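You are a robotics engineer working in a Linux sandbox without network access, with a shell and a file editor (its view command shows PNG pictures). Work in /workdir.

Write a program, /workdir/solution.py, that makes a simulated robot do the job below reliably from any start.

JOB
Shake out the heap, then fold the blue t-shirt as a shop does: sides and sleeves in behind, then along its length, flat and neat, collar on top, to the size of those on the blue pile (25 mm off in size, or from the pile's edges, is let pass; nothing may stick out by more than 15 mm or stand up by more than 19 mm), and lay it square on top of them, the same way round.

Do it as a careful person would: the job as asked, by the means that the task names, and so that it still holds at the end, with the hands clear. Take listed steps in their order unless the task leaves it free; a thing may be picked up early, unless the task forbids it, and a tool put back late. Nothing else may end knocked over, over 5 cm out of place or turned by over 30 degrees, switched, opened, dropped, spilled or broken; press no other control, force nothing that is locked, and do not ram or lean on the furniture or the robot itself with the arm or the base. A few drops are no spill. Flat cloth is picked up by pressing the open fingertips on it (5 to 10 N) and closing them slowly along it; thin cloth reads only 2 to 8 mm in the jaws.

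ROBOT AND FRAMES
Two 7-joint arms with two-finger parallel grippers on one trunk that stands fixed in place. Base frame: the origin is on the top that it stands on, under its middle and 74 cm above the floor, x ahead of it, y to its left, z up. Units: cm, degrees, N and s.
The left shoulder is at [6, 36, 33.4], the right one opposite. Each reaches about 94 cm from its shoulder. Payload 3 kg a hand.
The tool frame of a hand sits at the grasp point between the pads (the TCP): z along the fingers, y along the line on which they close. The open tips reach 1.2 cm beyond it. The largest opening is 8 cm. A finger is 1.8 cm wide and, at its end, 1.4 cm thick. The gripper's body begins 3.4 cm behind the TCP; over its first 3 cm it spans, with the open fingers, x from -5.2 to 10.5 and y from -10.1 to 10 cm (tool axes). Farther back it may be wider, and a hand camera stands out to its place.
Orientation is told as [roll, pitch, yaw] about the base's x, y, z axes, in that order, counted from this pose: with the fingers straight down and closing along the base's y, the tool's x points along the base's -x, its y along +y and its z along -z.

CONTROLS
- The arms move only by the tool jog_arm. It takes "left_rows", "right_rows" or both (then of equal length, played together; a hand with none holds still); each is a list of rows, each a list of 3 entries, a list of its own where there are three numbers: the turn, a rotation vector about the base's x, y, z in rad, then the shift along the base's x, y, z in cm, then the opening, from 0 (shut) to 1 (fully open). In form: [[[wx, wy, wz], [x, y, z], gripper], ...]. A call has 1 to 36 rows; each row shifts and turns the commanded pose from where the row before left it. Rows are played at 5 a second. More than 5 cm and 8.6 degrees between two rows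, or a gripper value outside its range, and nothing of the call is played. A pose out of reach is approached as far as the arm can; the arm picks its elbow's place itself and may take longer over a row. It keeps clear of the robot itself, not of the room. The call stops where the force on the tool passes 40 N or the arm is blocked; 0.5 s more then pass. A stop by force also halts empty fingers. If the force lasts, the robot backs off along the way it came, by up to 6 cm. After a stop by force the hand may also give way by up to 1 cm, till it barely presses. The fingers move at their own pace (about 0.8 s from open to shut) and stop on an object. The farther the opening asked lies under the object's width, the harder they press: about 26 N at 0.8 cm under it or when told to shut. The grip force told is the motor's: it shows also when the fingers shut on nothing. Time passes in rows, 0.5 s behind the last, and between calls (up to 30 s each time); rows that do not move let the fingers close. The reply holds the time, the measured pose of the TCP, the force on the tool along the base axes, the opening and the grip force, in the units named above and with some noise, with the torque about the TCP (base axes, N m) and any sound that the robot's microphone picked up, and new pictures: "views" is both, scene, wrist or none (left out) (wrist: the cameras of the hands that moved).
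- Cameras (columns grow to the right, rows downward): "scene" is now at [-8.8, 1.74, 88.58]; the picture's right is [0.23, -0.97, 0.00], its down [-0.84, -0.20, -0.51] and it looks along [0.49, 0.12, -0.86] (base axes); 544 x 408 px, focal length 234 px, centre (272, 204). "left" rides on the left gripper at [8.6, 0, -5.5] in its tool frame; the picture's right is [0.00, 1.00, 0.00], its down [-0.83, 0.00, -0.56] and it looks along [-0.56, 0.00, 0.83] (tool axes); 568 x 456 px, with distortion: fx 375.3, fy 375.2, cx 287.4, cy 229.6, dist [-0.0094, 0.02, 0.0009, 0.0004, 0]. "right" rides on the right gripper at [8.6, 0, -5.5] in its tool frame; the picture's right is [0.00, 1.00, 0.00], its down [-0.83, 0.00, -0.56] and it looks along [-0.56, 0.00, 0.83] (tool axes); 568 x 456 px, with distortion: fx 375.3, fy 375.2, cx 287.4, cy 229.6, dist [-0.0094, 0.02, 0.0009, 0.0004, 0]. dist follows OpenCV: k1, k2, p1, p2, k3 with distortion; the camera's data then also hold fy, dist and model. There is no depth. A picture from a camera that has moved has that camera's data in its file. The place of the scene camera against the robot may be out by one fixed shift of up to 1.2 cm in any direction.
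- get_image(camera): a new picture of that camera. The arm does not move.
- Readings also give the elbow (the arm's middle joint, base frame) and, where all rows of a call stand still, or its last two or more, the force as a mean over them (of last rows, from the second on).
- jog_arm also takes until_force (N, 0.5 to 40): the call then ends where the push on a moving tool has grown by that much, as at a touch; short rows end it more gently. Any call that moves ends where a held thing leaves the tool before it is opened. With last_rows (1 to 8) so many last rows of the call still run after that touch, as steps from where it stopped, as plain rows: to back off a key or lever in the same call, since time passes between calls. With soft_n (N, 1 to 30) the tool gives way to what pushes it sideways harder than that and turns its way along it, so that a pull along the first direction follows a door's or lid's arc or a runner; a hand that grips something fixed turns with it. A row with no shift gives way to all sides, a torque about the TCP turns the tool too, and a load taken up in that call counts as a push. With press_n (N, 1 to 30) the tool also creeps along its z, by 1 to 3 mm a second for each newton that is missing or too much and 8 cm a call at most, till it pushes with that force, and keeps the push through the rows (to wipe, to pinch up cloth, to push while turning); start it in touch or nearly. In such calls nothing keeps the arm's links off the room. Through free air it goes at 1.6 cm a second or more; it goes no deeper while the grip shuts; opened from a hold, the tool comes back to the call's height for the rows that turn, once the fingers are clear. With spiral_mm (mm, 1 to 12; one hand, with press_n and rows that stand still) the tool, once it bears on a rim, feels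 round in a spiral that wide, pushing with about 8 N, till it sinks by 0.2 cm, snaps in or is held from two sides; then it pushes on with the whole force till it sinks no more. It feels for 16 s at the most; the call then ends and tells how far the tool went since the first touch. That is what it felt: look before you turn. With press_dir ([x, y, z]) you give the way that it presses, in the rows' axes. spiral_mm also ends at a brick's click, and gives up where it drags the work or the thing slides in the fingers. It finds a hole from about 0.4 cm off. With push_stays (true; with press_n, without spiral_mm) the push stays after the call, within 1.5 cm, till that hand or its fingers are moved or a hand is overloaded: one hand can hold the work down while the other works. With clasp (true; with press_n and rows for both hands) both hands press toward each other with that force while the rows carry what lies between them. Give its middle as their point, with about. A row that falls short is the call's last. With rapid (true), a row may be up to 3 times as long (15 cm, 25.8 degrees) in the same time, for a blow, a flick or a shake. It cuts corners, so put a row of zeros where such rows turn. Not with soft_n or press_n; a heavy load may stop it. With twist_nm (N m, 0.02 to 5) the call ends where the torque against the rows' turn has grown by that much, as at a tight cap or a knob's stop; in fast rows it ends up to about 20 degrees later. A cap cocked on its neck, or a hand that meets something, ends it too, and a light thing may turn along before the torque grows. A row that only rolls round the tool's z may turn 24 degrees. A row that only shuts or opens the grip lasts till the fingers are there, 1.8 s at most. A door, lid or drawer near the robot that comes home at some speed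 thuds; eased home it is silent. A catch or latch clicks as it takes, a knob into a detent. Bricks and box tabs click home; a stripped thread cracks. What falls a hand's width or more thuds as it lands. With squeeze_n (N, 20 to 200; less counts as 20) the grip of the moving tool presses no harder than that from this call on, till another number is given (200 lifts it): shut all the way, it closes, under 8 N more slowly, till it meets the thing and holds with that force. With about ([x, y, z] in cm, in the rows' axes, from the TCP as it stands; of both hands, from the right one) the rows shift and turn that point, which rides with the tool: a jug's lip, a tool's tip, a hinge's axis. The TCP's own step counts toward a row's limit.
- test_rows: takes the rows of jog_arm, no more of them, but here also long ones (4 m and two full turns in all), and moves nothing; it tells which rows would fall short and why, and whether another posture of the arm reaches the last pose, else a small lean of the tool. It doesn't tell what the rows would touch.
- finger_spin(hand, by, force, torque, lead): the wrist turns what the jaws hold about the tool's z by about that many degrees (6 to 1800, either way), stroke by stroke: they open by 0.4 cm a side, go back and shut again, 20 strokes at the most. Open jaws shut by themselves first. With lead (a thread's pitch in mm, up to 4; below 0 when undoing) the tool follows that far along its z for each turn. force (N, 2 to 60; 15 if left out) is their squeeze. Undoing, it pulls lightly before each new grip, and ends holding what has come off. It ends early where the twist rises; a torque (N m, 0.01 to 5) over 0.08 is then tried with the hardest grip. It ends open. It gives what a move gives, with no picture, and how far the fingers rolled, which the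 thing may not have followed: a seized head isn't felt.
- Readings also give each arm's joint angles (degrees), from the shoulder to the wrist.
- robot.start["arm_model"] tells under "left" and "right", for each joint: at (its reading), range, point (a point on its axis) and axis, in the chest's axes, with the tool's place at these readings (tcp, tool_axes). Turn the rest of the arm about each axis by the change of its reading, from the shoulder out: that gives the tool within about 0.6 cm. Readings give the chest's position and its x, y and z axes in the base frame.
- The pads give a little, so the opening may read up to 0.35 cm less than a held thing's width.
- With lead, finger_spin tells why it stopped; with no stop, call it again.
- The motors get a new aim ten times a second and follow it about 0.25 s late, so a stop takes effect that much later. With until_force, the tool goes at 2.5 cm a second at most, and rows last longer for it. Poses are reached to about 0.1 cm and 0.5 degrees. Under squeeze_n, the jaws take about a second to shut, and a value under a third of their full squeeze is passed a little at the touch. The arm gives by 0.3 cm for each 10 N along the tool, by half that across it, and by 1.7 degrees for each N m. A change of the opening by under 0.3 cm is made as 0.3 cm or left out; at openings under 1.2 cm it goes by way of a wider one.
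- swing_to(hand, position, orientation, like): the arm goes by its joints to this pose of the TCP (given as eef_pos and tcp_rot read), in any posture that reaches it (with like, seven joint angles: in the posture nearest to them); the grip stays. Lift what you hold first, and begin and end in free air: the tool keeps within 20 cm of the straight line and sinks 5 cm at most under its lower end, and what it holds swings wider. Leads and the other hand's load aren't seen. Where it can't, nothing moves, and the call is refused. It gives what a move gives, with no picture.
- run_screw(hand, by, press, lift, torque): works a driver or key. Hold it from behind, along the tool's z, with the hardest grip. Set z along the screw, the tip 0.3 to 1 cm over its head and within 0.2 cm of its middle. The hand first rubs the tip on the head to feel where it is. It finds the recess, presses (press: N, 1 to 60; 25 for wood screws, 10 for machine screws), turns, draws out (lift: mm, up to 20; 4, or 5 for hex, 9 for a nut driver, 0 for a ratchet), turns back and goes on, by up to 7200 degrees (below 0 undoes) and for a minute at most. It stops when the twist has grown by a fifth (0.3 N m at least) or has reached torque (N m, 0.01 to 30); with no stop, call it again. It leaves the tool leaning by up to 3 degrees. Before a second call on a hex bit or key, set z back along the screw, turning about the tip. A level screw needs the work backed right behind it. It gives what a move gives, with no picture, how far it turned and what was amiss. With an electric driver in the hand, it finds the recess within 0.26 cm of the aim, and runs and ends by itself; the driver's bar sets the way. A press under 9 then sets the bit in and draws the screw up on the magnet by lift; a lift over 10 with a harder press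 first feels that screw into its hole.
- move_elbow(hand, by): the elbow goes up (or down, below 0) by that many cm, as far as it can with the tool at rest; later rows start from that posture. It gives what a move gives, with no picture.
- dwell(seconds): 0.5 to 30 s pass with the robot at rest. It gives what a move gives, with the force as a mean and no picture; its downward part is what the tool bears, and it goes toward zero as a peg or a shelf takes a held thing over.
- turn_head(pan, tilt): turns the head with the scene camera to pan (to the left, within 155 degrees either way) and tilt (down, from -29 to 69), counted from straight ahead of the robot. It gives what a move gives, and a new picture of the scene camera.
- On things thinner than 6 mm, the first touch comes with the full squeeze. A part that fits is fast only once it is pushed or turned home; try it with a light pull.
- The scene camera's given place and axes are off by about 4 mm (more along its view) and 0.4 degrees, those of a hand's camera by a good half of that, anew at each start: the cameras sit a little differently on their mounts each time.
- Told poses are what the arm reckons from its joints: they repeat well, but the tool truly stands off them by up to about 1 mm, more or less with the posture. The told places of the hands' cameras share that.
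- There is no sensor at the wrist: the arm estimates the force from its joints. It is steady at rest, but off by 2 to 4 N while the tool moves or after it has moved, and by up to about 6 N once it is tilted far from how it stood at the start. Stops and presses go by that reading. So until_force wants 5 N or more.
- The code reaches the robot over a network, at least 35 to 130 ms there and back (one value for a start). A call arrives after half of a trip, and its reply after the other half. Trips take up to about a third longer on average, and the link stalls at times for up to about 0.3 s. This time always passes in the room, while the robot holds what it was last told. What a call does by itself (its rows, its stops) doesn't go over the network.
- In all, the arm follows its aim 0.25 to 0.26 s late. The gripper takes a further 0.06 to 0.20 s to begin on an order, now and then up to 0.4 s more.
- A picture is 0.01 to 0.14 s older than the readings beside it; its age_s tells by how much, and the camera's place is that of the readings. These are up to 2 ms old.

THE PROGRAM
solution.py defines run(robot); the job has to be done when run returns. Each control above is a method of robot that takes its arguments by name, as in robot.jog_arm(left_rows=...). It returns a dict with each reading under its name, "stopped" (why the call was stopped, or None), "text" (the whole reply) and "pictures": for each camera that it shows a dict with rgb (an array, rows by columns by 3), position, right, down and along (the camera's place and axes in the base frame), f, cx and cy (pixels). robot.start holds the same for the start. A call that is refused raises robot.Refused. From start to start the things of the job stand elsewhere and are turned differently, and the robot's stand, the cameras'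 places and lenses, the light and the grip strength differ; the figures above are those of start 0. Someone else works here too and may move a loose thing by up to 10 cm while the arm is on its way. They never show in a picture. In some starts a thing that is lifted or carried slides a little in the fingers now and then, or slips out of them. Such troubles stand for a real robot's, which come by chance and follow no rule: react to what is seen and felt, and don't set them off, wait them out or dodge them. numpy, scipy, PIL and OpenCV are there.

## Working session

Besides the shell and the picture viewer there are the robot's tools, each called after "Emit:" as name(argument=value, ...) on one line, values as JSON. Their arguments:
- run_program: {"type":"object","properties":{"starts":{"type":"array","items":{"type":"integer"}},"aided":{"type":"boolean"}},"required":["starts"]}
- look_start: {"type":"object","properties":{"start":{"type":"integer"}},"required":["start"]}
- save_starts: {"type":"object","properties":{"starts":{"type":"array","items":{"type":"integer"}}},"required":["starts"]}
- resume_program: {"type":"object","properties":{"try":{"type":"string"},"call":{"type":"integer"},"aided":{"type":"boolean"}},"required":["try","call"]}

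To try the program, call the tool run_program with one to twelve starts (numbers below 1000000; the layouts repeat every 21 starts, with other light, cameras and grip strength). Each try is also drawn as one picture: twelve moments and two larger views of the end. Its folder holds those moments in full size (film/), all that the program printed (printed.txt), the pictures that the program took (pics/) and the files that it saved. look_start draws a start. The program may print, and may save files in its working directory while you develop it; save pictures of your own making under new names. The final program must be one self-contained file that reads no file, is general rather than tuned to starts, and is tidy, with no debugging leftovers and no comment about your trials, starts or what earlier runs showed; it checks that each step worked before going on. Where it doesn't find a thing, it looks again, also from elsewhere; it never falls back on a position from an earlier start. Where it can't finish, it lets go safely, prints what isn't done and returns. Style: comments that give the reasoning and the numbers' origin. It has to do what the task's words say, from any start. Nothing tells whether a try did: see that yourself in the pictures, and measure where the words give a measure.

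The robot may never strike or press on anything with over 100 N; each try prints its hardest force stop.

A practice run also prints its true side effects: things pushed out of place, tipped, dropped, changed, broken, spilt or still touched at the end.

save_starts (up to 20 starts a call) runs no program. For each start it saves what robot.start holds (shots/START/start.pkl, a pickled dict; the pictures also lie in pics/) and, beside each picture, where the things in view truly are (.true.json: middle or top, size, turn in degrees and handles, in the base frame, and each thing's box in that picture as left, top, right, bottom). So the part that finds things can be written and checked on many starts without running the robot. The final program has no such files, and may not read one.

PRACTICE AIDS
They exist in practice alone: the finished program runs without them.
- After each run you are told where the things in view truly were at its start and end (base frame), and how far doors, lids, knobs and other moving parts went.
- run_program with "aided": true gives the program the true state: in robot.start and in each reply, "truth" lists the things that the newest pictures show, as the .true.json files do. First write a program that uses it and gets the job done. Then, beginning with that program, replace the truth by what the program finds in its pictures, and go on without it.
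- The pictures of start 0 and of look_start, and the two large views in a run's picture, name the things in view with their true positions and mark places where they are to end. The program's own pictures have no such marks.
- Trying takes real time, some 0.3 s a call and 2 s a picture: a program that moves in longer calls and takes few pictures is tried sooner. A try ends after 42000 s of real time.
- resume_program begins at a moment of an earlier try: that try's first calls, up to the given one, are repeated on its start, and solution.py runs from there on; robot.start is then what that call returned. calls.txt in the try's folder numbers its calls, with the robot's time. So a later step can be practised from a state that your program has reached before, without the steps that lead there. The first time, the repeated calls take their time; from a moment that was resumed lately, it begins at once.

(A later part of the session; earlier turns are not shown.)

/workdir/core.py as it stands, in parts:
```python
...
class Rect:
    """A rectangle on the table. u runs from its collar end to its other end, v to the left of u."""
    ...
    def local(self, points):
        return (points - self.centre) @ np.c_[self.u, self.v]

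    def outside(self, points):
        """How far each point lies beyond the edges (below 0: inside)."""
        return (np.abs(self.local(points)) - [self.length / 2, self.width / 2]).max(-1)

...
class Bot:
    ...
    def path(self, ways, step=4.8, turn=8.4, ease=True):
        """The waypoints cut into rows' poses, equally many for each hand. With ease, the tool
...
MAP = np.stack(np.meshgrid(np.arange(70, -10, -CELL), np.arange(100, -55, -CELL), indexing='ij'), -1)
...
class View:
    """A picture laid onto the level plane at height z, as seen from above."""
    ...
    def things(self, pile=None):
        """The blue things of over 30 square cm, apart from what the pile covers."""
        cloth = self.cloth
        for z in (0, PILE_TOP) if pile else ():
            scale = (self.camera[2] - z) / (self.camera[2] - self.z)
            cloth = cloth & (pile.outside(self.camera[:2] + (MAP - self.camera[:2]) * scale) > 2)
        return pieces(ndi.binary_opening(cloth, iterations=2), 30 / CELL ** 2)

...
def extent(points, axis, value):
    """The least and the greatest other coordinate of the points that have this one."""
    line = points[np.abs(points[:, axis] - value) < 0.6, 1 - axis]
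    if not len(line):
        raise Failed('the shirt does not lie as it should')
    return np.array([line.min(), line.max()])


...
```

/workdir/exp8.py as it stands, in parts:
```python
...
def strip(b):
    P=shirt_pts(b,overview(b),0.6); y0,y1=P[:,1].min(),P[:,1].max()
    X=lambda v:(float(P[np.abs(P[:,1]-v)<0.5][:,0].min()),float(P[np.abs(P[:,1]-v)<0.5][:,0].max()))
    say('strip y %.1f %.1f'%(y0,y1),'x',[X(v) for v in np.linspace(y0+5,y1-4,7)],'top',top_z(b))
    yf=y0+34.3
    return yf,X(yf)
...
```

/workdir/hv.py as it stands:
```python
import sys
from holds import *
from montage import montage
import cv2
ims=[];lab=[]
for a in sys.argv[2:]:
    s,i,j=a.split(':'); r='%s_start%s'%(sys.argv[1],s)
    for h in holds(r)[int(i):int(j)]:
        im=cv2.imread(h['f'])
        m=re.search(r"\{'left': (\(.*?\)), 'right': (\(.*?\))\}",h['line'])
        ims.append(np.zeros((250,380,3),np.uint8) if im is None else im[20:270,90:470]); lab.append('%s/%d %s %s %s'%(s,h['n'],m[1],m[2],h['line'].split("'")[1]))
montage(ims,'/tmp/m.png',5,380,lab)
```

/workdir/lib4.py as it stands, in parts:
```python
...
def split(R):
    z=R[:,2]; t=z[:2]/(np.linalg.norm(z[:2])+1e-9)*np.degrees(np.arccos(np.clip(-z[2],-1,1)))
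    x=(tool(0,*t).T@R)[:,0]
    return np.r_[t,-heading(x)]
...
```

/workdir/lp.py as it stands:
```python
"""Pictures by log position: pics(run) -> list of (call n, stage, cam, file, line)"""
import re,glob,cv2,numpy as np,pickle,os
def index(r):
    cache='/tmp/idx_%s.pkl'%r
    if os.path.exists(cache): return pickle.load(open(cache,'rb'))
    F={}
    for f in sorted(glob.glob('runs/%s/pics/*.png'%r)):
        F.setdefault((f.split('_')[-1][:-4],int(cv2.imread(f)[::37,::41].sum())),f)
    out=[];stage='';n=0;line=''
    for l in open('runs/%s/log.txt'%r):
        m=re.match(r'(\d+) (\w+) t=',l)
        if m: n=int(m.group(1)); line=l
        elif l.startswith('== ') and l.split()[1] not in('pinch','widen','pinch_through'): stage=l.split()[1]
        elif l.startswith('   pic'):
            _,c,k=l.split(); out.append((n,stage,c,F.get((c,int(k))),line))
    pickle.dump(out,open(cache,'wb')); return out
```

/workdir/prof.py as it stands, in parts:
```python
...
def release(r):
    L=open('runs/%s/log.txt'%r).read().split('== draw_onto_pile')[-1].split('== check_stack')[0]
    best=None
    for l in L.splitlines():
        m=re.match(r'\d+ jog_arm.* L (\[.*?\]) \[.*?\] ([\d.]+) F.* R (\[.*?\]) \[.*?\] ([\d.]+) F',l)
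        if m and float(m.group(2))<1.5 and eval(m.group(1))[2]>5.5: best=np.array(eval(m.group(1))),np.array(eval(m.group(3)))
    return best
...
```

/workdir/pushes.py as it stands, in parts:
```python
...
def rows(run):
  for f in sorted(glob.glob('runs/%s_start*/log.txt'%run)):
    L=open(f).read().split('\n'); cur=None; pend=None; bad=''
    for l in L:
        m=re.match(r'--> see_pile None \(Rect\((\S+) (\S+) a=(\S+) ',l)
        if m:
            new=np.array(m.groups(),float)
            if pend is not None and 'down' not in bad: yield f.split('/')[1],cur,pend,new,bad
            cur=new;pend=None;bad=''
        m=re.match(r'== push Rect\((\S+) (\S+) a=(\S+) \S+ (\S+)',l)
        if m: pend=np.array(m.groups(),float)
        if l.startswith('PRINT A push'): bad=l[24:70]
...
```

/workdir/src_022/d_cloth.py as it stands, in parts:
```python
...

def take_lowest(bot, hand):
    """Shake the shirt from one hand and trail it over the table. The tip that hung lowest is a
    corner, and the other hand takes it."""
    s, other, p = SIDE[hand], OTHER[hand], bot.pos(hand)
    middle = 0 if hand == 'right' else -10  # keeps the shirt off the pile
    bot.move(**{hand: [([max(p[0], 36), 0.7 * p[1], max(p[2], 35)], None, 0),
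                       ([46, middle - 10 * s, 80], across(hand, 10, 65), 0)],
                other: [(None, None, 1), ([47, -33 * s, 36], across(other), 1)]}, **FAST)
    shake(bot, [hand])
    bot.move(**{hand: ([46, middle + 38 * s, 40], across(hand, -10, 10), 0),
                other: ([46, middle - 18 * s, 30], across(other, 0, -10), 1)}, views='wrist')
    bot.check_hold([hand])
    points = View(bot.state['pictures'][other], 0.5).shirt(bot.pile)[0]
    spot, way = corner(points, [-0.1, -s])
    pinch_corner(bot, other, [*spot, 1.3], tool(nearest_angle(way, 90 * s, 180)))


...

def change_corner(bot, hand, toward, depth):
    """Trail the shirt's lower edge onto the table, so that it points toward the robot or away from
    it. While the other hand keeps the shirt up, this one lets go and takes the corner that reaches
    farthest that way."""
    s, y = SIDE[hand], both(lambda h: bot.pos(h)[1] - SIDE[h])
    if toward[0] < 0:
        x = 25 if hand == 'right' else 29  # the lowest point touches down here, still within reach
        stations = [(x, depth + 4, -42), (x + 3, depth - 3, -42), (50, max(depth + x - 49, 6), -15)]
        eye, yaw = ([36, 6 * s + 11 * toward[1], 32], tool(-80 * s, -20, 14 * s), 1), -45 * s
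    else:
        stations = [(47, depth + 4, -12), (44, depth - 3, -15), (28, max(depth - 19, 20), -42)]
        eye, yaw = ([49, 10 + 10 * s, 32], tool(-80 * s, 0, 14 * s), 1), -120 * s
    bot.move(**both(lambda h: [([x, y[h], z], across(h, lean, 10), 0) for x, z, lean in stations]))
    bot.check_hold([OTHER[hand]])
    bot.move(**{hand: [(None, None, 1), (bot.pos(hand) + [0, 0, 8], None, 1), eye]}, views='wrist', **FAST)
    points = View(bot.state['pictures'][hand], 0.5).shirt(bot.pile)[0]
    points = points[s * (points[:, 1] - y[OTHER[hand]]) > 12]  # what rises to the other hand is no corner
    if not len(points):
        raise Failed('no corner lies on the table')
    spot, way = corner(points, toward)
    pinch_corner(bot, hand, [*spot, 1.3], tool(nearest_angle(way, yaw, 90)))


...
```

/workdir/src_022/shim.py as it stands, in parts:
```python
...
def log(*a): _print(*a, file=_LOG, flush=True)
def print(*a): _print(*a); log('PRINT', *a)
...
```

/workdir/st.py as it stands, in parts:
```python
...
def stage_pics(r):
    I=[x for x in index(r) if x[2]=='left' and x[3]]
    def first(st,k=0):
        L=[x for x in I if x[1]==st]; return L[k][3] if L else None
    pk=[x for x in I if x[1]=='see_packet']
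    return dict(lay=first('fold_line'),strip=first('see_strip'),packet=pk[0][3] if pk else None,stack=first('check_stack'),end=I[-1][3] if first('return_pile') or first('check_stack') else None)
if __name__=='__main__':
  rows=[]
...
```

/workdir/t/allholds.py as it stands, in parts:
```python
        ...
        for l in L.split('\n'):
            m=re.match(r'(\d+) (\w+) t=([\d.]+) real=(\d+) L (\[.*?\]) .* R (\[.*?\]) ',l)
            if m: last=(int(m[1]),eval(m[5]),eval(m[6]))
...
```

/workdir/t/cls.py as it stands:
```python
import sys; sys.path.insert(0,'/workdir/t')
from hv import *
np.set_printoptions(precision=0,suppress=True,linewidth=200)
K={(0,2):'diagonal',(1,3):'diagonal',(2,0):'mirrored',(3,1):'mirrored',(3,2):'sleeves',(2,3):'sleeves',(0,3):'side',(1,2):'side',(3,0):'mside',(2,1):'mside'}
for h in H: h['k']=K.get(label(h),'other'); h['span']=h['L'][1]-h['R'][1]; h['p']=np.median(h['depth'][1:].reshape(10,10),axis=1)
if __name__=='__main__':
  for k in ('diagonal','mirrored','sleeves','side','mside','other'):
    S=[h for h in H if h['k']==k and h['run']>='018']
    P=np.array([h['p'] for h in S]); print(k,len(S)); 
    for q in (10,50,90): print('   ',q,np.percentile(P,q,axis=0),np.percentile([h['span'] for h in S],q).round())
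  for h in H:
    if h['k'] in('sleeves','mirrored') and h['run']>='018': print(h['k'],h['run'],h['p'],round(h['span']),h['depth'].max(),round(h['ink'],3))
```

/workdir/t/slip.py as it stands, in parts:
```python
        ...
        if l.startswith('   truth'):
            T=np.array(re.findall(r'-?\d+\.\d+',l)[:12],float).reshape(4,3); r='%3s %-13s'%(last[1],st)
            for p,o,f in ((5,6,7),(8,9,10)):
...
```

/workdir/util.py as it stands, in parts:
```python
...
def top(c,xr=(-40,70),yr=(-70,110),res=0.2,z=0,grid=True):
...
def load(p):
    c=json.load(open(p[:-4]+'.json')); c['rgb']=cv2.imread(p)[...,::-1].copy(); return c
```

View /tmp/m.png

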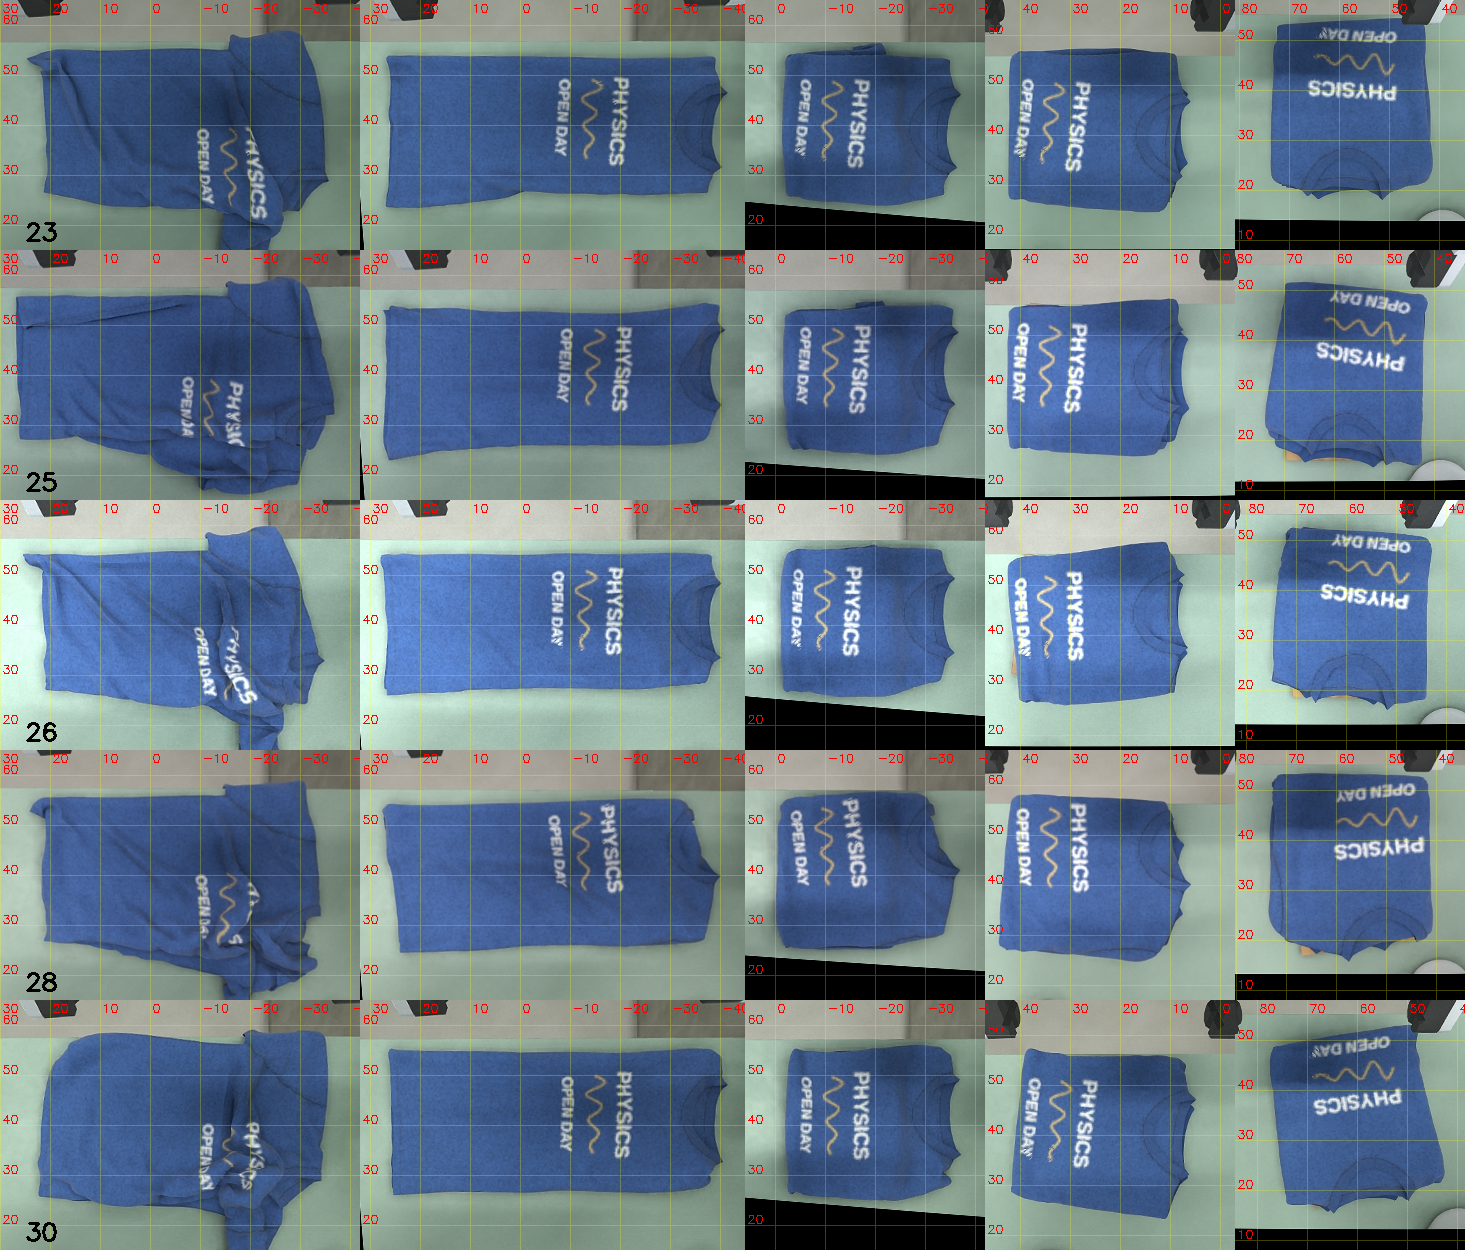

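```bash
cd /workdir; python3 st.py 022 32 36 37 39; for s in 23 25 26 28 30 32 36 37 39; do echo -n "$s "; grep "   truth" runs/022_start$s/log.txt | tail -1 | cut -c110-; grep -E "^--> (see_pile|find_pile)" runs/022_start$s/log.txt | sed -n '1p;$p' | cut -c1-220; done; cat shots/0/pics/000_scene.true.json | head -80
```

```text
23 7.9 [[52.7, 72.3, 6.0], [22.9, 73.6, 5.3], [21.8, 41.9, 4.9], [53.3, 43.2, 5.8]] [37.8, 57.2, 5.7]
--> find_pile None (Rect(34.8 57.2 a=3.1 35.4x27.7), [('folde', 34.3, 57.1, 93.0)])
--> see_pile None (Rect(35.4 57.7 a=2.1 35.4x27.7), [('folde', 35.3, 57.6, 92.0)])
25 8.7 [[20.8, 73.9, 4.1], [16.7, 44.0, 7.3], [48.8, 43.2, 5.9], [51.1, 70.1, 6.4]] [34.5, 57.7, 5.9]
--> find_pile None (Rect(33.5 56.4 a=-5.7 35.5x27.7), [('folde', 33.0, 56.6, 84.0)])
--> see_pile None (Rect(32.8 57.0 a=-4.7 35.5x27.7), [('folde', 31.4, 57.7, 85.0)])
26 8.5 [[21.3, 75.3, 5.0], [19.2, 44.9, 6.9], [49.7, 44.1, 6.6], [51.3, 72.3, 5.8]] [35.4, 59.0, 5.8]
--> find_pile None (Rect(33.6 58.9 a=-5.0 35.0x27.4), [('folde', 32.9, 58.9, 86.0), ('folde', 32.4, 59.1, 83.0)])
--> see_pile None (Rect(34.2 59.0 a=-5.8 35.0x27.4), [('folde', 33.8, 59.2, 84.0), ('folde', 33.4, 59.3, 81.0)])
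28 9.4 [[51.4, 73.1, 5.8], [22.6, 73.0, 4.1], [22.0, 41.5, 6.4], [51.8, 42.4, 6.0]] [36.4, 57.3, 5.7]
--> find_pile None (Rect(34.2 57.2 a=3.1 35.3x27.6), [('folde', 33.6, 57.3, 94.0)])
--> see_pile None (Rect(34.4 57.2 a=1.2 35.3x27.6), [('folde', 34.0, 57.4, 92.0)])
30 .0 [[48.3, 76.8, 6.9], [17.4, 74.2, 6.6], [21.5, 43.8, 6.5], [51.8, 48.6, 7.1]] [34.6, 60.8, 5.7]
--> find_pile None (Rect(32.9 61.1 a=8.9 35.3x27.7), [('folde', 32.0, 61.4, 100.0)])
--> see_pile None (Rect(33.5 61.0 a=7.5 35.3x27.7), [('folde', 32.8, 61.4, 99.0)])
32 .6 [[21.8, 79.0, 5.8], [17.0, 49.6, 5.2], [48.3, 45.7, 6.3], [51.9, 73.7, 6.1]] [34.7, 62.1, 5.9]
--> find_pile None (Rect(33.3 62.6 a=-12.3 34.7x27.2), [('folde', 32.3, 62.8, 78.0)])
--> see_pile None (Rect(33.3 62.2 a=-10.2 34.7x27.2), [('folde', 32.7, 62.4, 80.0), ('folde', 32.3, 62.1, 78.0)])
36 7.9 [[48.8, 74.1, 5.8], [17.0, 68.8, 5.8], [21.9, 40.7, 5.1], [53.9, 46.6, 6.8]] [35.9, 58.0, 5.8]
--> find_pile None (Rect(33.7 56.7 a=9.5 35.6x27.9), [('folde', 33.4, 56.3, 100.0), ('folde', 33.2, 55.1, 97.0)])
--> see_pile None (Rect(33.5 58.1 a=9.5 35.6x27.9), [('folde', 33.9, 57.6, 100.0), ('folde', 33.3, 56.4, 98.0)])
37 8.1 [[27.2, 76.9, 6.0], [20.0, 50.1, 6.8], [52.2, 47.9, 5.5], [54.8, 76.8, 5.9]] [39.1, 62.9, 5.9]
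--> find_pile None (Rect(34.5 62.3 a=5.3 35.4x27.6), [('folde', 34.2, 62.4, 95.0), ('folde', 33.9, 61.4, 93.0)])
--> see_pile None (Rect(35.3 62.6 a=3.2 35.4x27.6), [('folde', 35.2, 62.6, 94.0), ('folde', 34.8, 61.8, 91.0)])
39 .2 [[52.6, 65.9, 7.0], [21.5, 68.0, 5.7], [20.9, 36.3, 5.7], [51.3, 38.2, 5.9]] [36.3, 52.1, 5.7]
--> find_pile None (Rect(33.5 52.5 a=-1.1 35.2x27.6), [('folde', 33.3, 52.5, 89.0), ('folde', 32.8, 52.3, 86.0)])
--> see_pile None (Rect(34.9 52.6 a=-2.4 35.2x27.6), [('folde', 34.8, 52.7, 88.0), ('folde', 34.2, 52.7, 85.0)])
{"time_s": 0.0, "things": [{"name": "blue t-shirt", "centre": [43.8, 10.8, 4.4], "corners": [[50.8, 19.9, 0.3], [29.2, 17.4, 0.7], [36.6, -0.1, 1.0], [51.3, 4.5, 6.1]], "top_z": 14.4, "own_corners": [[42.9, 20.2, 0.4], [45.6, 9.8, 0.2], [31.2, 18.9, 1.2], [49.7, 17.7, 0.1]], "lies_open": 0.12, "neck": [40.6, -0.1, 0.5], "box": [253, 171, 305, 227]}]}
```

View /tmp/m.png

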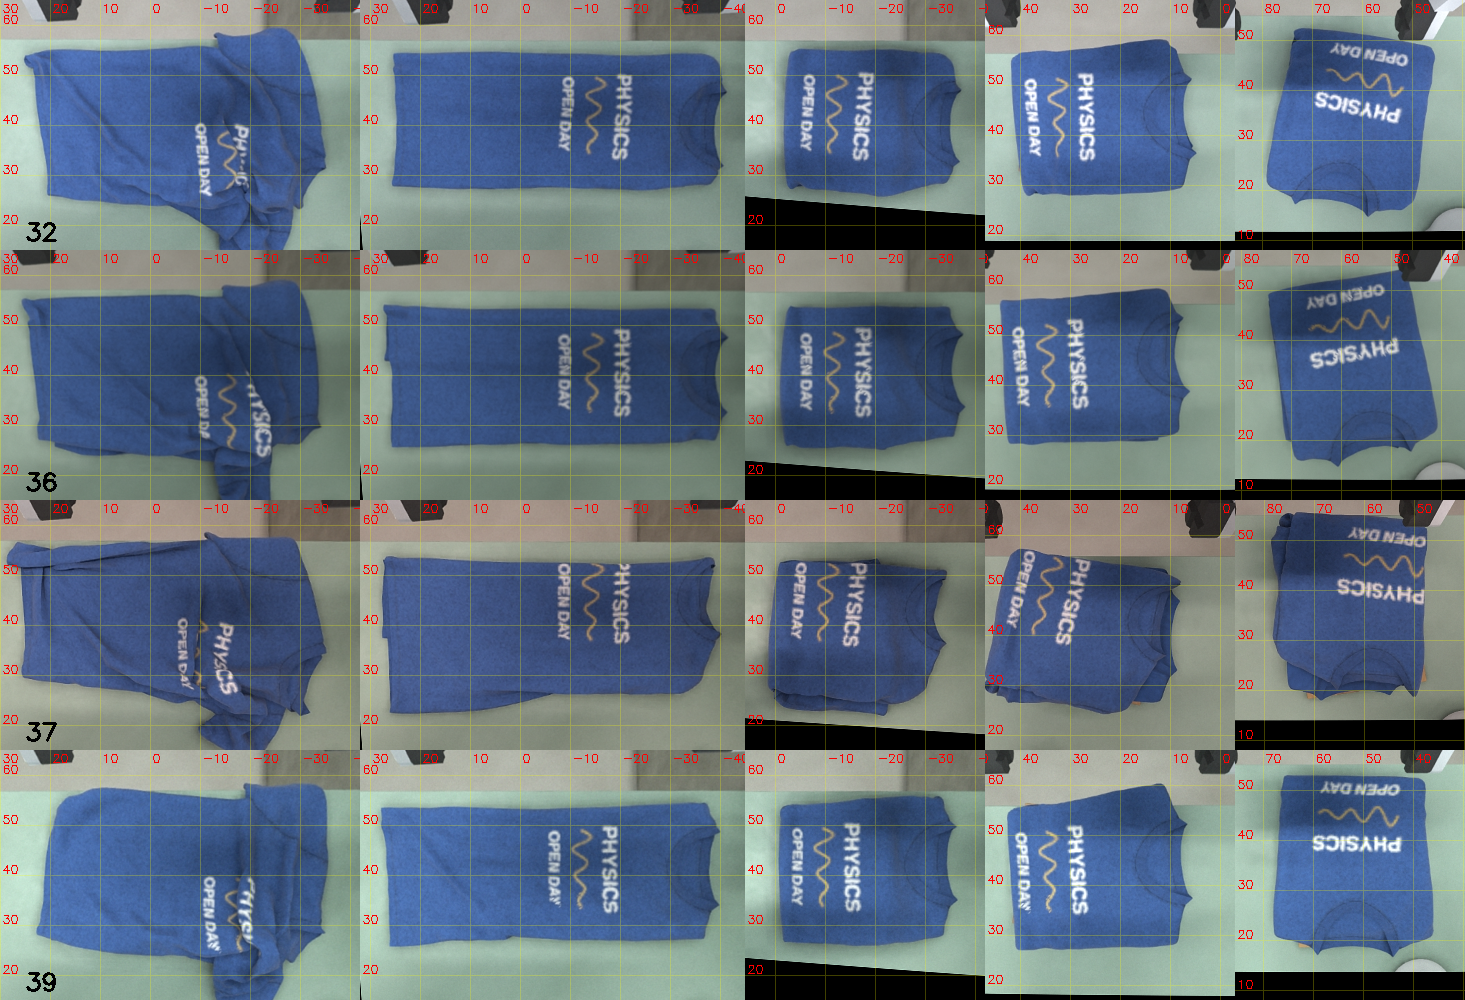

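```bash
cd /workdir; cat > wd.py <<'E'
"""widths along strip / packet / stack: wd.py RUN..."""
import sys,re,glob,numpy as np
sys.path.insert(0,'t')
from util import load
from st import stage_pics
import core
from core import View,Rect,MAP,extent
np.set_printoptions(precision=1,suppress=True,linewidth=200)
def prof(pts,ang,ds,fromend=False):
    r=Rect((0,0),ang); q=r.local(pts); c=q[:,0].min(); out=[]
    for d in ds:
        try: out.append(extent(q,0,c+d))
        except Exception: out.append([np.nan]*2)
    return np.array(out),np.ptp(q[:,0])
if __name__=='__main__':
 for run in sys.argv[1:]:
  for d in sorted(glob.glob('runs/%s_start*'%run)):
    r=d[5:]
    try: P=stage_pics(r)
    except Exception as e: continue
    if not P['stack']: continue
    L=open(d+'/log.txt').read()
    seg=L[:L.index('== check_stack')]; pile=[float(x) for x in re.findall(r'--> see_pile None \(Rect\(([-\d.]+) ([-\d.]+) a=([-\d.]+) ([\d.]+)x([\d.]+)',seg)[-1]]
    pile=Rect(pile[:2],*pile[2:])
    o=r[:3]+'/%-3s'%r[9:]
    for k,z,ds in (('strip',1,(6,10,20,33,50,64)),('packet',2,(6,10,20,30))):
        v=View(load(P[k]),z); t=v.things()
        t=[x for x in t if MAP[x].mean(0)[1]<20][0]
        e,ln=prof(MAP[t],90,ds); o+=' %s %s L%.1f'%(k,np.diff(e).ravel(),ln)
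    v=View(load(P['stack']),6.3); t=max(v.things(),key=lambda t:(pile.outside(MAP[t])<0).sum()); q=pile.local(MAP[t])
    e=np.array([extent(q,0,a) for a in (-12,-6,4,14)])
    print(o,'| stack far',-e[:,0]-pile.width/2,'near',e[:,1]-pile.width/2,'ends',np.array([-q[:,0].min(),q[:,0].max()])-pile.length/2)
E
python3 wd.py 020 021 022
```

```text
020/0   strip [26.  26.5 26.5 26.  25.5 25.8] L67.2 packet [27.2 28.7 29.  26.2] L31.5 | stack far [1.9 2.  1.5 0.8] near [-0.6 -0.7 -0.2 -0.2] ends [ 0.6 -0.3]
020/11  strip [26.3 26.3 26.2 26.2 24.8 24.3] L68.5 packet [27.8 28.7 28.5 24.8] L31.0 | stack far [ 0.4  0.5  0.3 -0.4] near [ 1.   1.3  0.8 -0.6] ends [ 0.3 -0.3]
020/12  strip [25.  25.8 27.  28.2 30.2 12.5] L65.2 packet [27.7 28.7 31.  26.8] L31.3 | stack far [-0.8  1.2  0.3  1.4] near [1.8 3.5 2.7 1.7] ends [-0.9  7. ]
020/14  strip [23.3 25.  26.  27.2 26.8 25.3] L65.8 packet [25.5 27.5 28.8 17.5] L30.3 | stack far [-0.2 -0.3 -0.2  0.2] near [2.  3.1 1.5 0.9] ends [ 0.6 -0.3]
020/15  strip [24.5 25.  25.2 26.2 26.5 27.8] L66.2 packet [25.5 27.5 29.5 27.5] L32.5 | stack far [0.4 1.2 1.3 1.4] near [-0.9 -0.5 -0.3 -0.7] ends [1.2 0.1]
020/17  strip [27.8 29.5 28.5 28.  29.5 26.8] L66.2 packet [29.2 32.2 32.8 10.2] L29.5 | stack far [1.1 1.1 1.1 0.3] near [2.3 3.6 1.8 1.3] ends [ 1.5 -0.3]
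020/19  strip [25.  25.8 26.2 27.  26.8 26.3] L66.5 packet [26.  28.5 29.  27. ] L31.5 | stack far [-0.6 -0.5 -0.9 -0.4] near [2.  2.6 1.8 0.2] ends [1.7 0.2]
020/20  strip [27.3 28.  28.  26.8 29.  25.5] L67.0 packet [27.  27.2 26.2 25.5] L32.8 | stack far [-0.6  1.5  0.4 -0.6] near [1.6 2.  3.3 2.4] ends [ 0.7 -0.6]
020/3   strip [27.3 27.8 27.5 27.  28.5 27.5] L67.0 packet [30.  31.7 31.  27.8] L31.5 | stack far [0.7 0.9 1.4 2.6] near [ 3.9  2.9  1.4 -0.8] ends [ 1.1 -0.6]
020/6   strip [26.5 26.8 26.5 26.  25.2 27.5] L67.5 packet [26.8 28.  27.2 24.8] L30.8 | stack far [-0.9 -0.7 -0.9 -0.5] near [-1.1  2.6  1.6  0.5] ends [-1.6  1.8]
021/12  strip [25.3 25.  24.7 24.5 25.  25.5] L67.8 packet [25.5 26.  28.  26.5] L33.8 | stack far [1.7 1.7 0.7 0.2] near [-0.7 -0.7  0.  -0.2] ends [-0.8  0.8]
021/14  strip [24.3 24.3 23.7 23.2 24.  26. ] L67.8 packet [25.8 26.7 25.7 24.5] L34.5 | stack far [ 0.1  0.1 -0.4 -0.2] near [ 0.6  0.6 -0.4 -0.9] ends [-0.5  0.2]
021/19  strip [24.3 25.3 25.5 25.8 26.  24.8] L65.5 packet [24.8 26.  27.  26.8] L34.2 | stack far [0.3 0.6 0.2 0.1] near [-0.7 -0.2  0.2  0.3] ends [-0.8  1.1]
021/20  strip [25.5 25.3 24.7 24.2 24.  23.8] L68.2 packet [25.8 26.5 26.5 26. ] L34.0 | stack far [ 0.8  0.5 -0.6 -0.5] near [ 0.1  0.1 -0.3 -0.4] ends [-0.7 -0. ]
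021/3   strip [24.5 24.  23.7 23.5 24.  24.8] L69.0 packet [25.8 26.5 25.7 25. ] L35.0 | stack far [ 1.3  0.9 -0.4  0. ] near [-0.5 -0.3 -1.  -1.2] ends [-0.7  0.9]
022/23  strip [26.8 26.8 26.7 27.  29.  30. ] L67.8 packet [28.  29.  31.5 29.2] L35.2 | stack far [1.2 1.9 1.7 1.2] near [2.1 2.2 1.9 0.8] ends [-0.6  0.8]
022/25  strip [27.3 27.3 26.  26.2 27.5 30. ] L67.8 packet [27.8 29.  29.7 27.8] L34.5 | stack far [ 0.8  0.8 -0.1  0.1] near [1.  2.2 1.4 0.3] ends [0.1 0.5]
022/26  strip [26.  26.5 26.5 26.8 26.8 27.8] L67.8 packet [27.  28.5 29.7 28.5] L34.2 | stack far [2.  1.8 0.8 0.5] near [0.8 1.3 1.6 0.9] ends [-0.4  0.3]
022/28  strip [27.3 28.5 29.  28.2 29.  28.8] L67.0 packet [28.  29.5 31.  30.2] L36.2 | stack far [1.7 1.9 2.  2. ] near [1.5 2.3 1.5 1.5] ends [0.6 1.4]
022/30  strip [27.8 28.3 27.7 27.2 28.  28.8] L67.2 packet [29.3 30.5 29.7 28.8] L34.8 | stack far [3.  2.8 1.2 0.9] near [1.1 1.2 0.9 0.6] ends [-0.7  0.5]
022/32  strip [26.  26.5 26.5 26.5 27.  26.3] L66.2 packet [26.5 27.7 28.5 27.8] L35.0 | stack far [1.2 1.3 0.4 0.5] near [1.1 1.3 1.2 0.4] ends [-0.   0.8]
022/36  strip [26.  26.5 26.5 27.  27.  28. ] L68.2 packet [26.  26.7 28.2 27.8] L36.5 | stack far [1.1 0.8 0.5 0.6] near [0.3 0.7 0.3 0.1] ends [-0.1  1.1]
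022/37  strip [25.8 26.  25.5 26.2 29.8 31. ] L67.2 packet [25.7 27.5 29.5 29.8] L35.5 | stack far [-0.4 -0.   0.4  0. ] near [-0.8  1.5  0.8  0.9] ends [-0.8  3.1]
022/39  strip [26.8 26.8 26.5 26.  26.5 27.5] L67.2 packet [28.3 29.  29.2 27.2] L35.2 | stack far [3.2 2.5 0.9 0.1] near [1.1 1.  1.  0.6] ends [0.2 0.3]
```

```bash
cd /workdir; cat > pk.py <<'E'
"""what the hand saw before each corner pinch: pk.py stage-regex RUN_start..."""
import sys,re,cv2,numpy as np
from lp import index
from util import top,load
ims=[]
for r in sys.argv[2:]:
    r=r.replace('/','_start')
    I={(x[0],x[2]):x[3] for x in index(r)}; st=''; pend=None
    for l in open('runs/%s/log.txt'%r):
        m=re.match(r'(\d+) (\w+) t=([\d.]+) real=(\d+) L (\[.*?\]) .* R (\[.*?\]) ',l)
        if m: n,L,R=int(m[1]),eval(m[5]),eval(m[6])
        if l.startswith('   truth'): T=np.array(re.findall(r'-?\d+\.\d+',l)[:15],float).reshape(5,3)
        if l.startswith('== ') and not l.startswith('== pinch'): st=l[3:].strip()
        if l.startswith('== pinch ') and re.search(sys.argv[1],st) and st.split()[0] in('take_lowest','change_corner','pick_up'):
            hand='left' if "{'left'" in l else 'right'; f=I.get((n,hand)) or I.get((n,'left')) or I.get((n-2,'left'))
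            p=[float(x) for x in re.findall(r'-?\d+\.\d+',l.replace('float64',''))[:2]]
            if not f: continue
            xr,yr=(p[0]-18,p[0]+18),(p[1]-22,p[1]+22)
            im=np.clip(top(load(f),xr,yr,0.18,0.5)*1.3,0,255).astype(np.uint8)
            px=lambda q:(int((yr[1]-q[1])/0.18),int((xr[1]-q[0])/0.18))
            cv2.circle(im,px(p),4,(0,0,255),1)
            for k,q in enumerate(T):
                if q[2]<8: cv2.putText(im,'0123n'[k],np.add(px(q),(-4,4)).tolist(),0,0.45,(0,255,255),1)
            cv2.putText(im,'%s n%d %s'%(r.replace('_start','/'),n,st.split()[0][:4]+' '+hand[0]),(22,192),0,0.42,(0,0,200),1)
            ims.append(im[:200,:244])
n=6; ims+=[ims[0]*0]*(-len(ims)%n)
cv2.imwrite('/tmp/m.png',np.vstack([np.hstack(ims[i:i+n]) for i in range(0,len(ims),n)]))
E
python3 pk.py "take_lowest" 022/22 022/30 022/39 021/1 021/6 021/9 021/13 021/18 022/23 022/25 022/26 022/28 022/29 022/31 022/32 022/36 022/37 021/0
```

```text
(no output)
```

View /tmp/m.png

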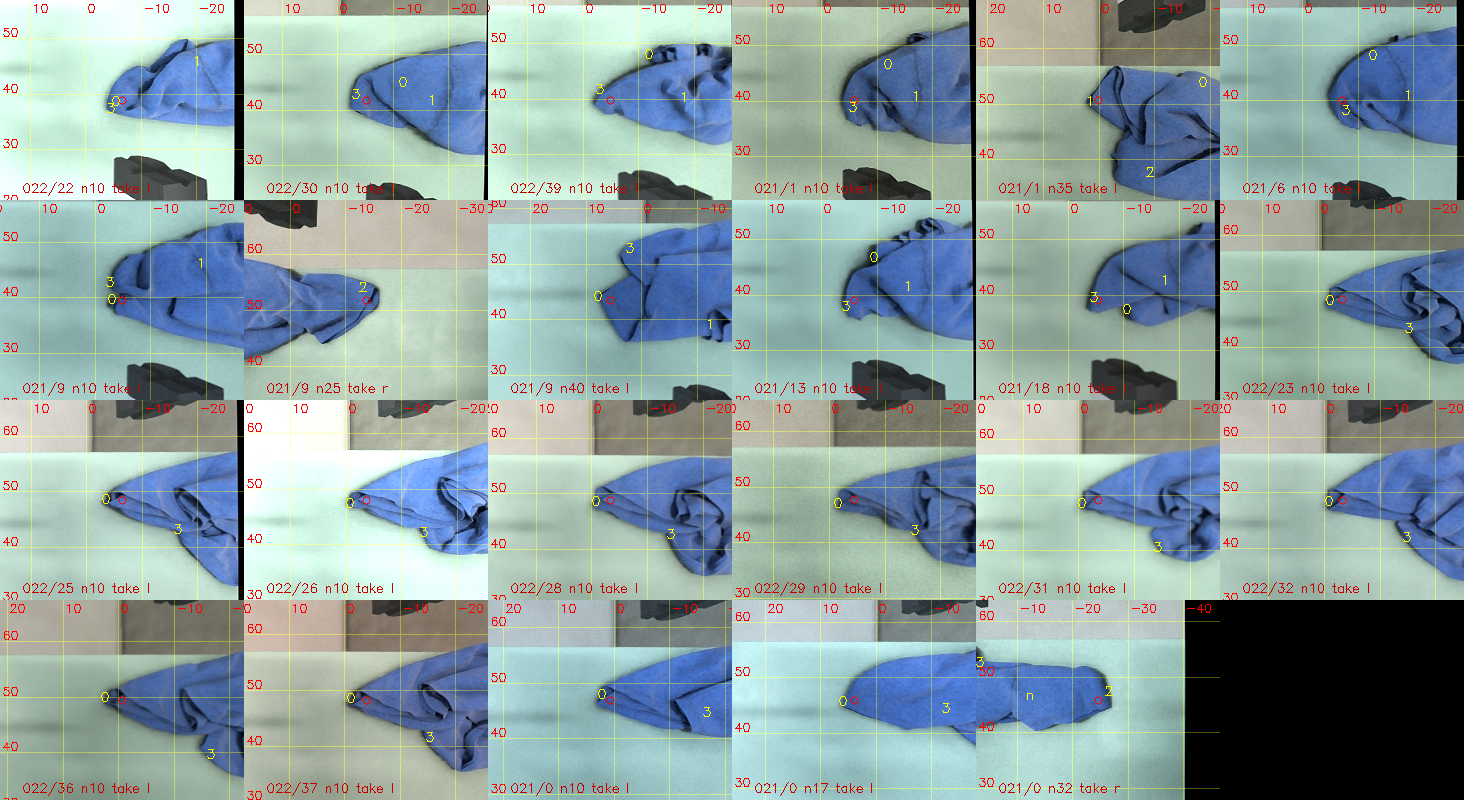

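```bash
cd /workdir/t; python3 - <<'E'
from cls import *
R={}
seen=set()
for h in H:
    if h['span']<=56 and not(h['k']=='sleeves' and h['run']>='022'): continue
    if h['f'] in seen: continue
    seen.add(h['f'])
    d=h['depth']; lo=d.max()
    if lo<30: continue
    sq=(d>0.85*lo).sum()/(d>0.6*lo).sum()
    j=d[6:]-d[:-6]
    stepL=j[20:40].max(); stepR=(-j)[55:75].max()
    c=np.nonzero(d>0.93*lo)[0].mean()
    R.setdefault(h['k'],[]).append((round(float(sq),2),int((d>0.85*lo).sum()),int(lo),int(stepL),int(stepR),int(c),h['run'].replace('_start','/')+':%d'%h['n']))
for k in R:
    print(k)
    S=sorted(R[k])
    for i in range(0,len(S),3): print('   ',*['%-48s'%str(x) for x in S[i:i+3]])
E
```

```text
diagonal
    (0.34, 17, 33, 5, 3, 34, '017/5:146')            (0.41, 16, 31, 4, 4, 47, '022/22:16')            (0.43, 24, 37, 6, 4, 40, '017/6:166')           
    (0.44, 27, 48, 7, 6, 53, '017/7:130')            (0.49, 32, 43, 6, 5, 53, '017/7:142')            (0.5, 32, 53, 26, 4, 41, '021/1:41')            
    (0.55, 23, 47, 20, 13, 43, '022/37:33')          (0.58, 21, 46, 17, 11, 42, '022/25:32')          (0.59, 35, 34, 6, 4, 48, '017/8:93')            
    (0.61, 28, 45, 23, 8, 36, '018/8:77')            (0.61, 46, 50, 24, 2, 44, '017/1:72')            (0.62, 40, 51, 29, 4, 42, '021/1:58')           
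    (0.63, 31, 38, 20, 7, 39, '020/18:88')           (0.63, 40, 47, 24, 3, 44, '021/1:24')            (0.63, 43, 45, 23, 2, 42, '017/6:29')           
    (0.64, 25, 34, 18, 5, 36, '022/31:50')           (0.64, 29, 36, 20, 11, 36, '022/29:50')          (0.64, 39, 46, 22, 3, 48, '021/6:25')           
    (0.64, 39, 49, 26, 5, 37, '017/4:103')           (0.64, 41, 45, 23, 3, 43, '022/39:24')           (0.64, 41, 47, 23, 5, 44, '021/17:61')          
    (0.65, 40, 44, 22, 3, 48, '018/9:24')            (0.65, 41, 44, 25, 2, 45, '022/28:16')           (0.65, 42, 45, 24, 4, 42, '018/10:16')          
    (0.65, 45, 49, 2, 7, 34, '017/7:118')            (0.66, 38, 45, 22, 3, 47, '018/1:24')            (0.66, 40, 44, 24, 2, 46, '022/31:16')          
    (0.67, 35, 40, 22, 6, 37, '020/9:123')           (0.67, 39, 43, 19, 7, 37, '017/11:106')          (0.69, 41, 42, 16, 2, 43, '017/3:111')          
    (0.7, 37, 44, 19, 6, 43, '021/0:39')             (0.7, 39, 45, 17, 3, 47, '017/7:53')             (0.7, 44, 40, 22, 3, 47, '020/9:24')            
    (0.7, 44, 47, 25, 6, 39, '017/0:140')            (0.7, 45, 49, 26, 6, 39, '017/6:204')            (0.7, 46, 49, 26, 4, 39, '017/7:71')            
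    (0.71, 40, 48, 22, 6, 41, '017/6:184')           (0.71, 47, 46, 25, 6, 38, '017/6:69')            (0.72, 44, 44, 25, 5, 45, '018/6:24')           
    (0.72, 47, 43, 22, 1, 51, '020/15:16')           (0.72, 48, 42, 23, 3, 48, '018/7:17')            (0.72, 49, 41, 20, 2, 51, '022/26:33')          
    (0.72, 50, 43, 25, 2, 49, '022/26:16')           (0.72, 50, 44, 25, 2, 47, '021/20:16')           (0.73, 40, 44, 24, 5, 45, '021/13:24')          
    (0.73, 44, 43, 19, 2, 49, '022/30:24')           (0.73, 46, 40, 24, 3, 49, '020/18:24')           (0.73, 47, 44, 22, 5, 47, '021/9:46')           
    (0.73, 48, 42, 21, 1, 52, '022/36:33')           (0.73, 48, 42, 22, 1, 50, '020/19:16')           (0.73, 48, 42, 23, 1, 51, '021/17:16')          
    (0.73, 49, 40, 22, 3, 47, '022/28:33')           (0.73, 49, 44, 24, 1, 51, '020/14:16')           (0.73, 49, 44, 24, 2, 48, '020/20:16')          
    (0.73, 49, 47, 24, 2, 46, '018/3:16')            (0.74, 48, 42, 21, 1, 57, '021/0:23')            (0.74, 49, 39, 20, 2, 52, '022/23:33')          
    (0.74, 49, 42, 21, 2, 51, '022/32:33')           (0.74, 49, 43, 22, 1, 54, '020/0:16')            (0.74, 49, 43, 22, 1, 54, '020/11:16')          
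    (0.74, 50, 42, 24, 2, 50, '022/37:16')           (0.74, 51, 43, 24, 1, 55, '022/32:16')           (0.74, 51, 43, 24, 2, 50, '021/14:16')          
    (0.74, 51, 43, 24, 2, 50, '022/36:16')           (0.74, 51, 44, 24, 2, 49, '021/12:16')           (0.74, 54, 48, 23, 1, 46, '017/10:19')          
    (0.74, 58, 44, 0, 3, 39, '017/1:47')             (0.75, 48, 44, 23, 3, 49, '018/11:16')           (0.75, 49, 39, 1, 6, 39, '017/0:91')            
    (0.75, 49, 42, 22, 1, 52, '020/17:16')           (0.75, 49, 47, 23, 3, 45, '017/9:257')           (0.75, 51, 41, 23, 2, 54, '022/23:16')          
    (0.75, 51, 42, 24, 1, 50, '022/29:16')           (0.75, 51, 42, 24, 2, 51, '018/5:16')            (0.75, 51, 45, 23, 2, 52, '018/8:16')           
    (0.75, 51, 47, 23, 2, 50, '021/3:16')            (0.75, 52, 43, 23, 2, 55, '018/4:16')            (0.75, 52, 44, 23, 1, 52, '020/12:16')          
    (0.75, 53, 45, 21, 2, 50, '017/4:19')            (0.75, 53, 48, 24, 3, 44, '017/6:49')            (0.75, 55, 36, 1, 4, 34, '017/11:148')          
    (0.76, 50, 42, 22, 1, 56, '018/0:16')            (0.76, 50, 46, 23, 2, 56, '020/3:16')            (0.76, 54, 42, 24, 2, 49, '022/25:16')          
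    (0.77, 49, 42, 22, 1, 56, '018/2:16')            (0.77, 55, 46, 23, 1, 53, '017/5:19')            (0.77, 55, 47, 22, 1, 57, '017/11:19')          
    (0.77, 56, 49, 25, 2, 51, '017/3:19')            (0.78, 54, 46, 23, 2, 52, '017/7:19')            (0.78, 56, 47, 23, 1, 55, '017/8:19')           
    (0.79, 38, 44, 19, 10, 45, '018/1:47')           (0.79, 49, 45, 21, 4, 54, '018/1:64')            (0.79, 52, 42, 23, 1, 56, '021/19:16')          
    (0.8, 55, 47, 25, 1, 53, '017/2:19')             (0.8, 56, 45, 22, 1, 57, '017/0:19')             (1.0, 60, 53, 42, 2, 46, '020/6:25')            
other
    (0.17, 16, 58, 0, 1, 91, '020/9:84')             (0.21, 18, 46, 0, 1, 13, '021/18:58')            (0.25, 17, 36, 8, 2, 33, '017/9:189')           
    (0.25, 20, 58, 1, 1, 75, '018/8:37')             (0.27, 17, 40, 6, 2, 35, '021/17:44')            (0.29, 13, 38, 7, 10, 50, '017/10:96')          
    (0.29, 14, 48, 9, 5, 53, '018/8:45')             (0.31, 19, 45, 3, 7, 72, '017/3:73')             (0.31, 23, 45, 8, 3, 50, '018/3:118')           
    (0.32, 23, 44, 8, 3, 50, '018/3:45')             (0.33, 27, 59, 3, 2, 73, '018/3:37')             (0.36, 13, 39, 25, 6, 30, '022/22:65')          
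    (0.37, 21, 41, 4, 6, 57, '020/9:52')             (0.39, 24, 36, 7, 4, 38, '020/9:67')             (0.42, 31, 39, 1, 3, 29, '017/8:63')            
    (0.43, 24, 46, 8, 4, 52, '017/0:122')            (0.44, 21, 41, -2, 6, 17, '018/3:68')            (0.44, 34, 39, 4, 6, 45, '017/10:53')           
    (0.44, 36, 46, 0, 3, 27, '018/3:77')             (0.45, 30, 38, 6, 3, 48, '020/18:55')            (0.46, 23, 55, 4, 9, 40, '018/8:61')            
    (0.46, 37, 38, 5, 4, 52, '017/2:114')            (0.47, 15, 41, 3, -2, 89, '020/18:96')           (0.47, 24, 39, -1, 4, 11, '020/9:75')           
    (0.47, 27, 45, 6, 9, 50, '017/5:125')            (0.48, 39, 37, 5, 1, 52, '017/2:127')            (0.49, 19, 35, 2, 3, 61, '017/11:126')          
    (0.49, 22, 36, 3, -2, 83, '022/29:66')           (0.49, 32, 37, 7, 5, 38, '018/3:60')             (0.5, 20, 37, 2, 3, 60, '020/9:99')             
    (0.5, 22, 35, 3, -2, 83, '022/29:58')            (0.5, 35, 36, 3, 7, 54, '017/9:149')             (0.52, 29, 40, 5, 5, 45, '017/9:169')           
    (0.53, 23, 39, 4, -2, 83, '018/8:85')            (0.55, 41, 43, 0, 3, 33, '017/11:169')           (0.57, 34, 41, 3, 16, 63, '017/8:135')          
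    (0.58, 25, 37, 9, 7, 52, '017/10:118')           (0.67, 34, 45, 18, 2, 53, '018/3:102')           (0.67, 42, 42, 6, 0, 70, '018/8:125')           
    (0.69, 61, 52, 0, 2, 61, '018/3:94')             (0.79, 69, 58, 3, 3, 40, '018/3:110')           
mirrored
    (0.27, 17, 40, 4, 6, 44, '017/4:129')            (0.37, 16, 36, 4, 5, 60, '017/6:284')            (0.39, 17, 38, 5, 5, 63, '017/6:257')           
    (0.41, 18, 36, 4, 4, 64, '017/6:230')            (0.5, 25, 41, 3, 13, 49, '017/7:98')             (0.52, 28, 42, 3, 12, 52, '017/7:163')          
    (0.53, 30, 44, 3, 9, 52, '017/10:75')            (0.53, 30, 51, 6, 25, 71, '017/9:102')           (0.58, 34, 49, 4, 23, 66, '017/6:95')           
    (0.6, 34, 54, 7, 12, 68, '017/11:62')            (0.6, 35, 48, 7, 22, 68, '018/9:131')            (0.61, 37, 52, 4, 6, 66, '017/8:111')           
    (0.62, 37, 49, 6, 21, 66, '017/11:74')           (0.62, 38, 49, 5, 25, 63, '017/9:29')            (0.62, 40, 54, 6, 7, 67, '017/1:116')           
    (0.64, 36, 50, 6, 25, 64, '017/11:86')           (0.64, 49, 33, 2, 5, 42, '017/5:94')             (0.65, 43, 47, 6, 22, 61, '017/9:114')          
    (0.65, 44, 45, 3, 22, 54, '017/10:148')          (0.67, 36, 48, 7, 23, 58, '017/6:107')           (0.67, 41, 45, 8, 21, 62, '020/18:70')          
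    (0.68, 39, 44, 5, 21, 58, '022/31:32')           (0.68, 49, 46, 5, 0, 72, '017/8:123')            (0.69, 43, 44, 3, 21, 52, '022/29:33')          
    (0.7, 33, 43, 9, 23, 64, '021/18:50')            (0.7, 43, 44, 7, 22, 56, '021/18:32')            (0.71, 41, 47, 3, 19, 53, '017/9:221')          
sleeves
    (0.37, 16, 31, 4, 4, 45, '021/9:16')             (0.39, 16, 34, 6, 4, 39, '017/9:82')             (0.4, 16, 32, 5, 4, 40, '021/9:31')             
    (0.93, 67, 48, 18, 1, 49, '022/26:24')           (0.93, 71, 51, 18, 1, 59, '022/31:24')           (0.96, 67, 49, 23, 1, 56, '020/9:16')           
    (0.96, 70, 51, 24, 1, 57, '022/36:24')           (0.97, 66, 47, 1, 18, 44, '018/1:39')            (0.97, 69, 47, 1, 3, 44, '022/25:24')           
    (0.97, 69, 48, 19, 1, 51, '022/32:24')           (0.97, 69, 50, 13, 1, 41, '022/37:24')           (0.97, 70, 51, 32, 1, 55, '020/18:16')          
    (0.97, 70, 51, 34, 1, 59, '021/18:16')           (0.97, 70, 52, 30, 1, 55, '018/1:16')            (0.97, 71, 50, 23, 1, 58, '022/30:16')          
    (0.97, 71, 51, 17, 1, 53, '022/39:16')           (0.97, 71, 52, 23, 1, 53, '017/6:19')            (0.97, 72, 52, 8, 1, 52, '021/1:16')            
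    (0.97, 75, 53, 0, 1, 42, '020/6:16')             (0.98, 62, 46, 0, 37, 39, '021/0:48')            (0.98, 65, 47, 41, 0, 56, '020/18:78')          
    (0.98, 65, 51, 0, 0, 48, '020/9:115')            (0.99, 66, 48, 39, 0, 71, '021/18:42')           (0.99, 66, 50, 30, 1, 56, '018/6:16')           
    (0.99, 67, 47, 4, 1, 45, '022/23:24')            (0.99, 68, 50, 1, 1, 48, '017/9:231')            (0.99, 70, 52, 0, 0, 49, '017/6:127')           
    (0.99, 71, 48, 20, 1, 56, '022/28:24')           (0.99, 71, 52, 17, 1, 56, '021/13:16')           (0.99, 73, 50, 0, 0, 53, '021/6:16')            
    (0.99, 73, 51, 2, 1, 54, '018/9:16')             (1.0, 68, 45, 1, 0, 53, '022/31:40')             (1.0, 69, 52, 0, 0, 51, '017/11:96')            
    (1.0, 70, 51, 1, 1, 53, '017/9:57')              (1.0, 71, 46, 0, 0, 50, '022/29:42')            
```

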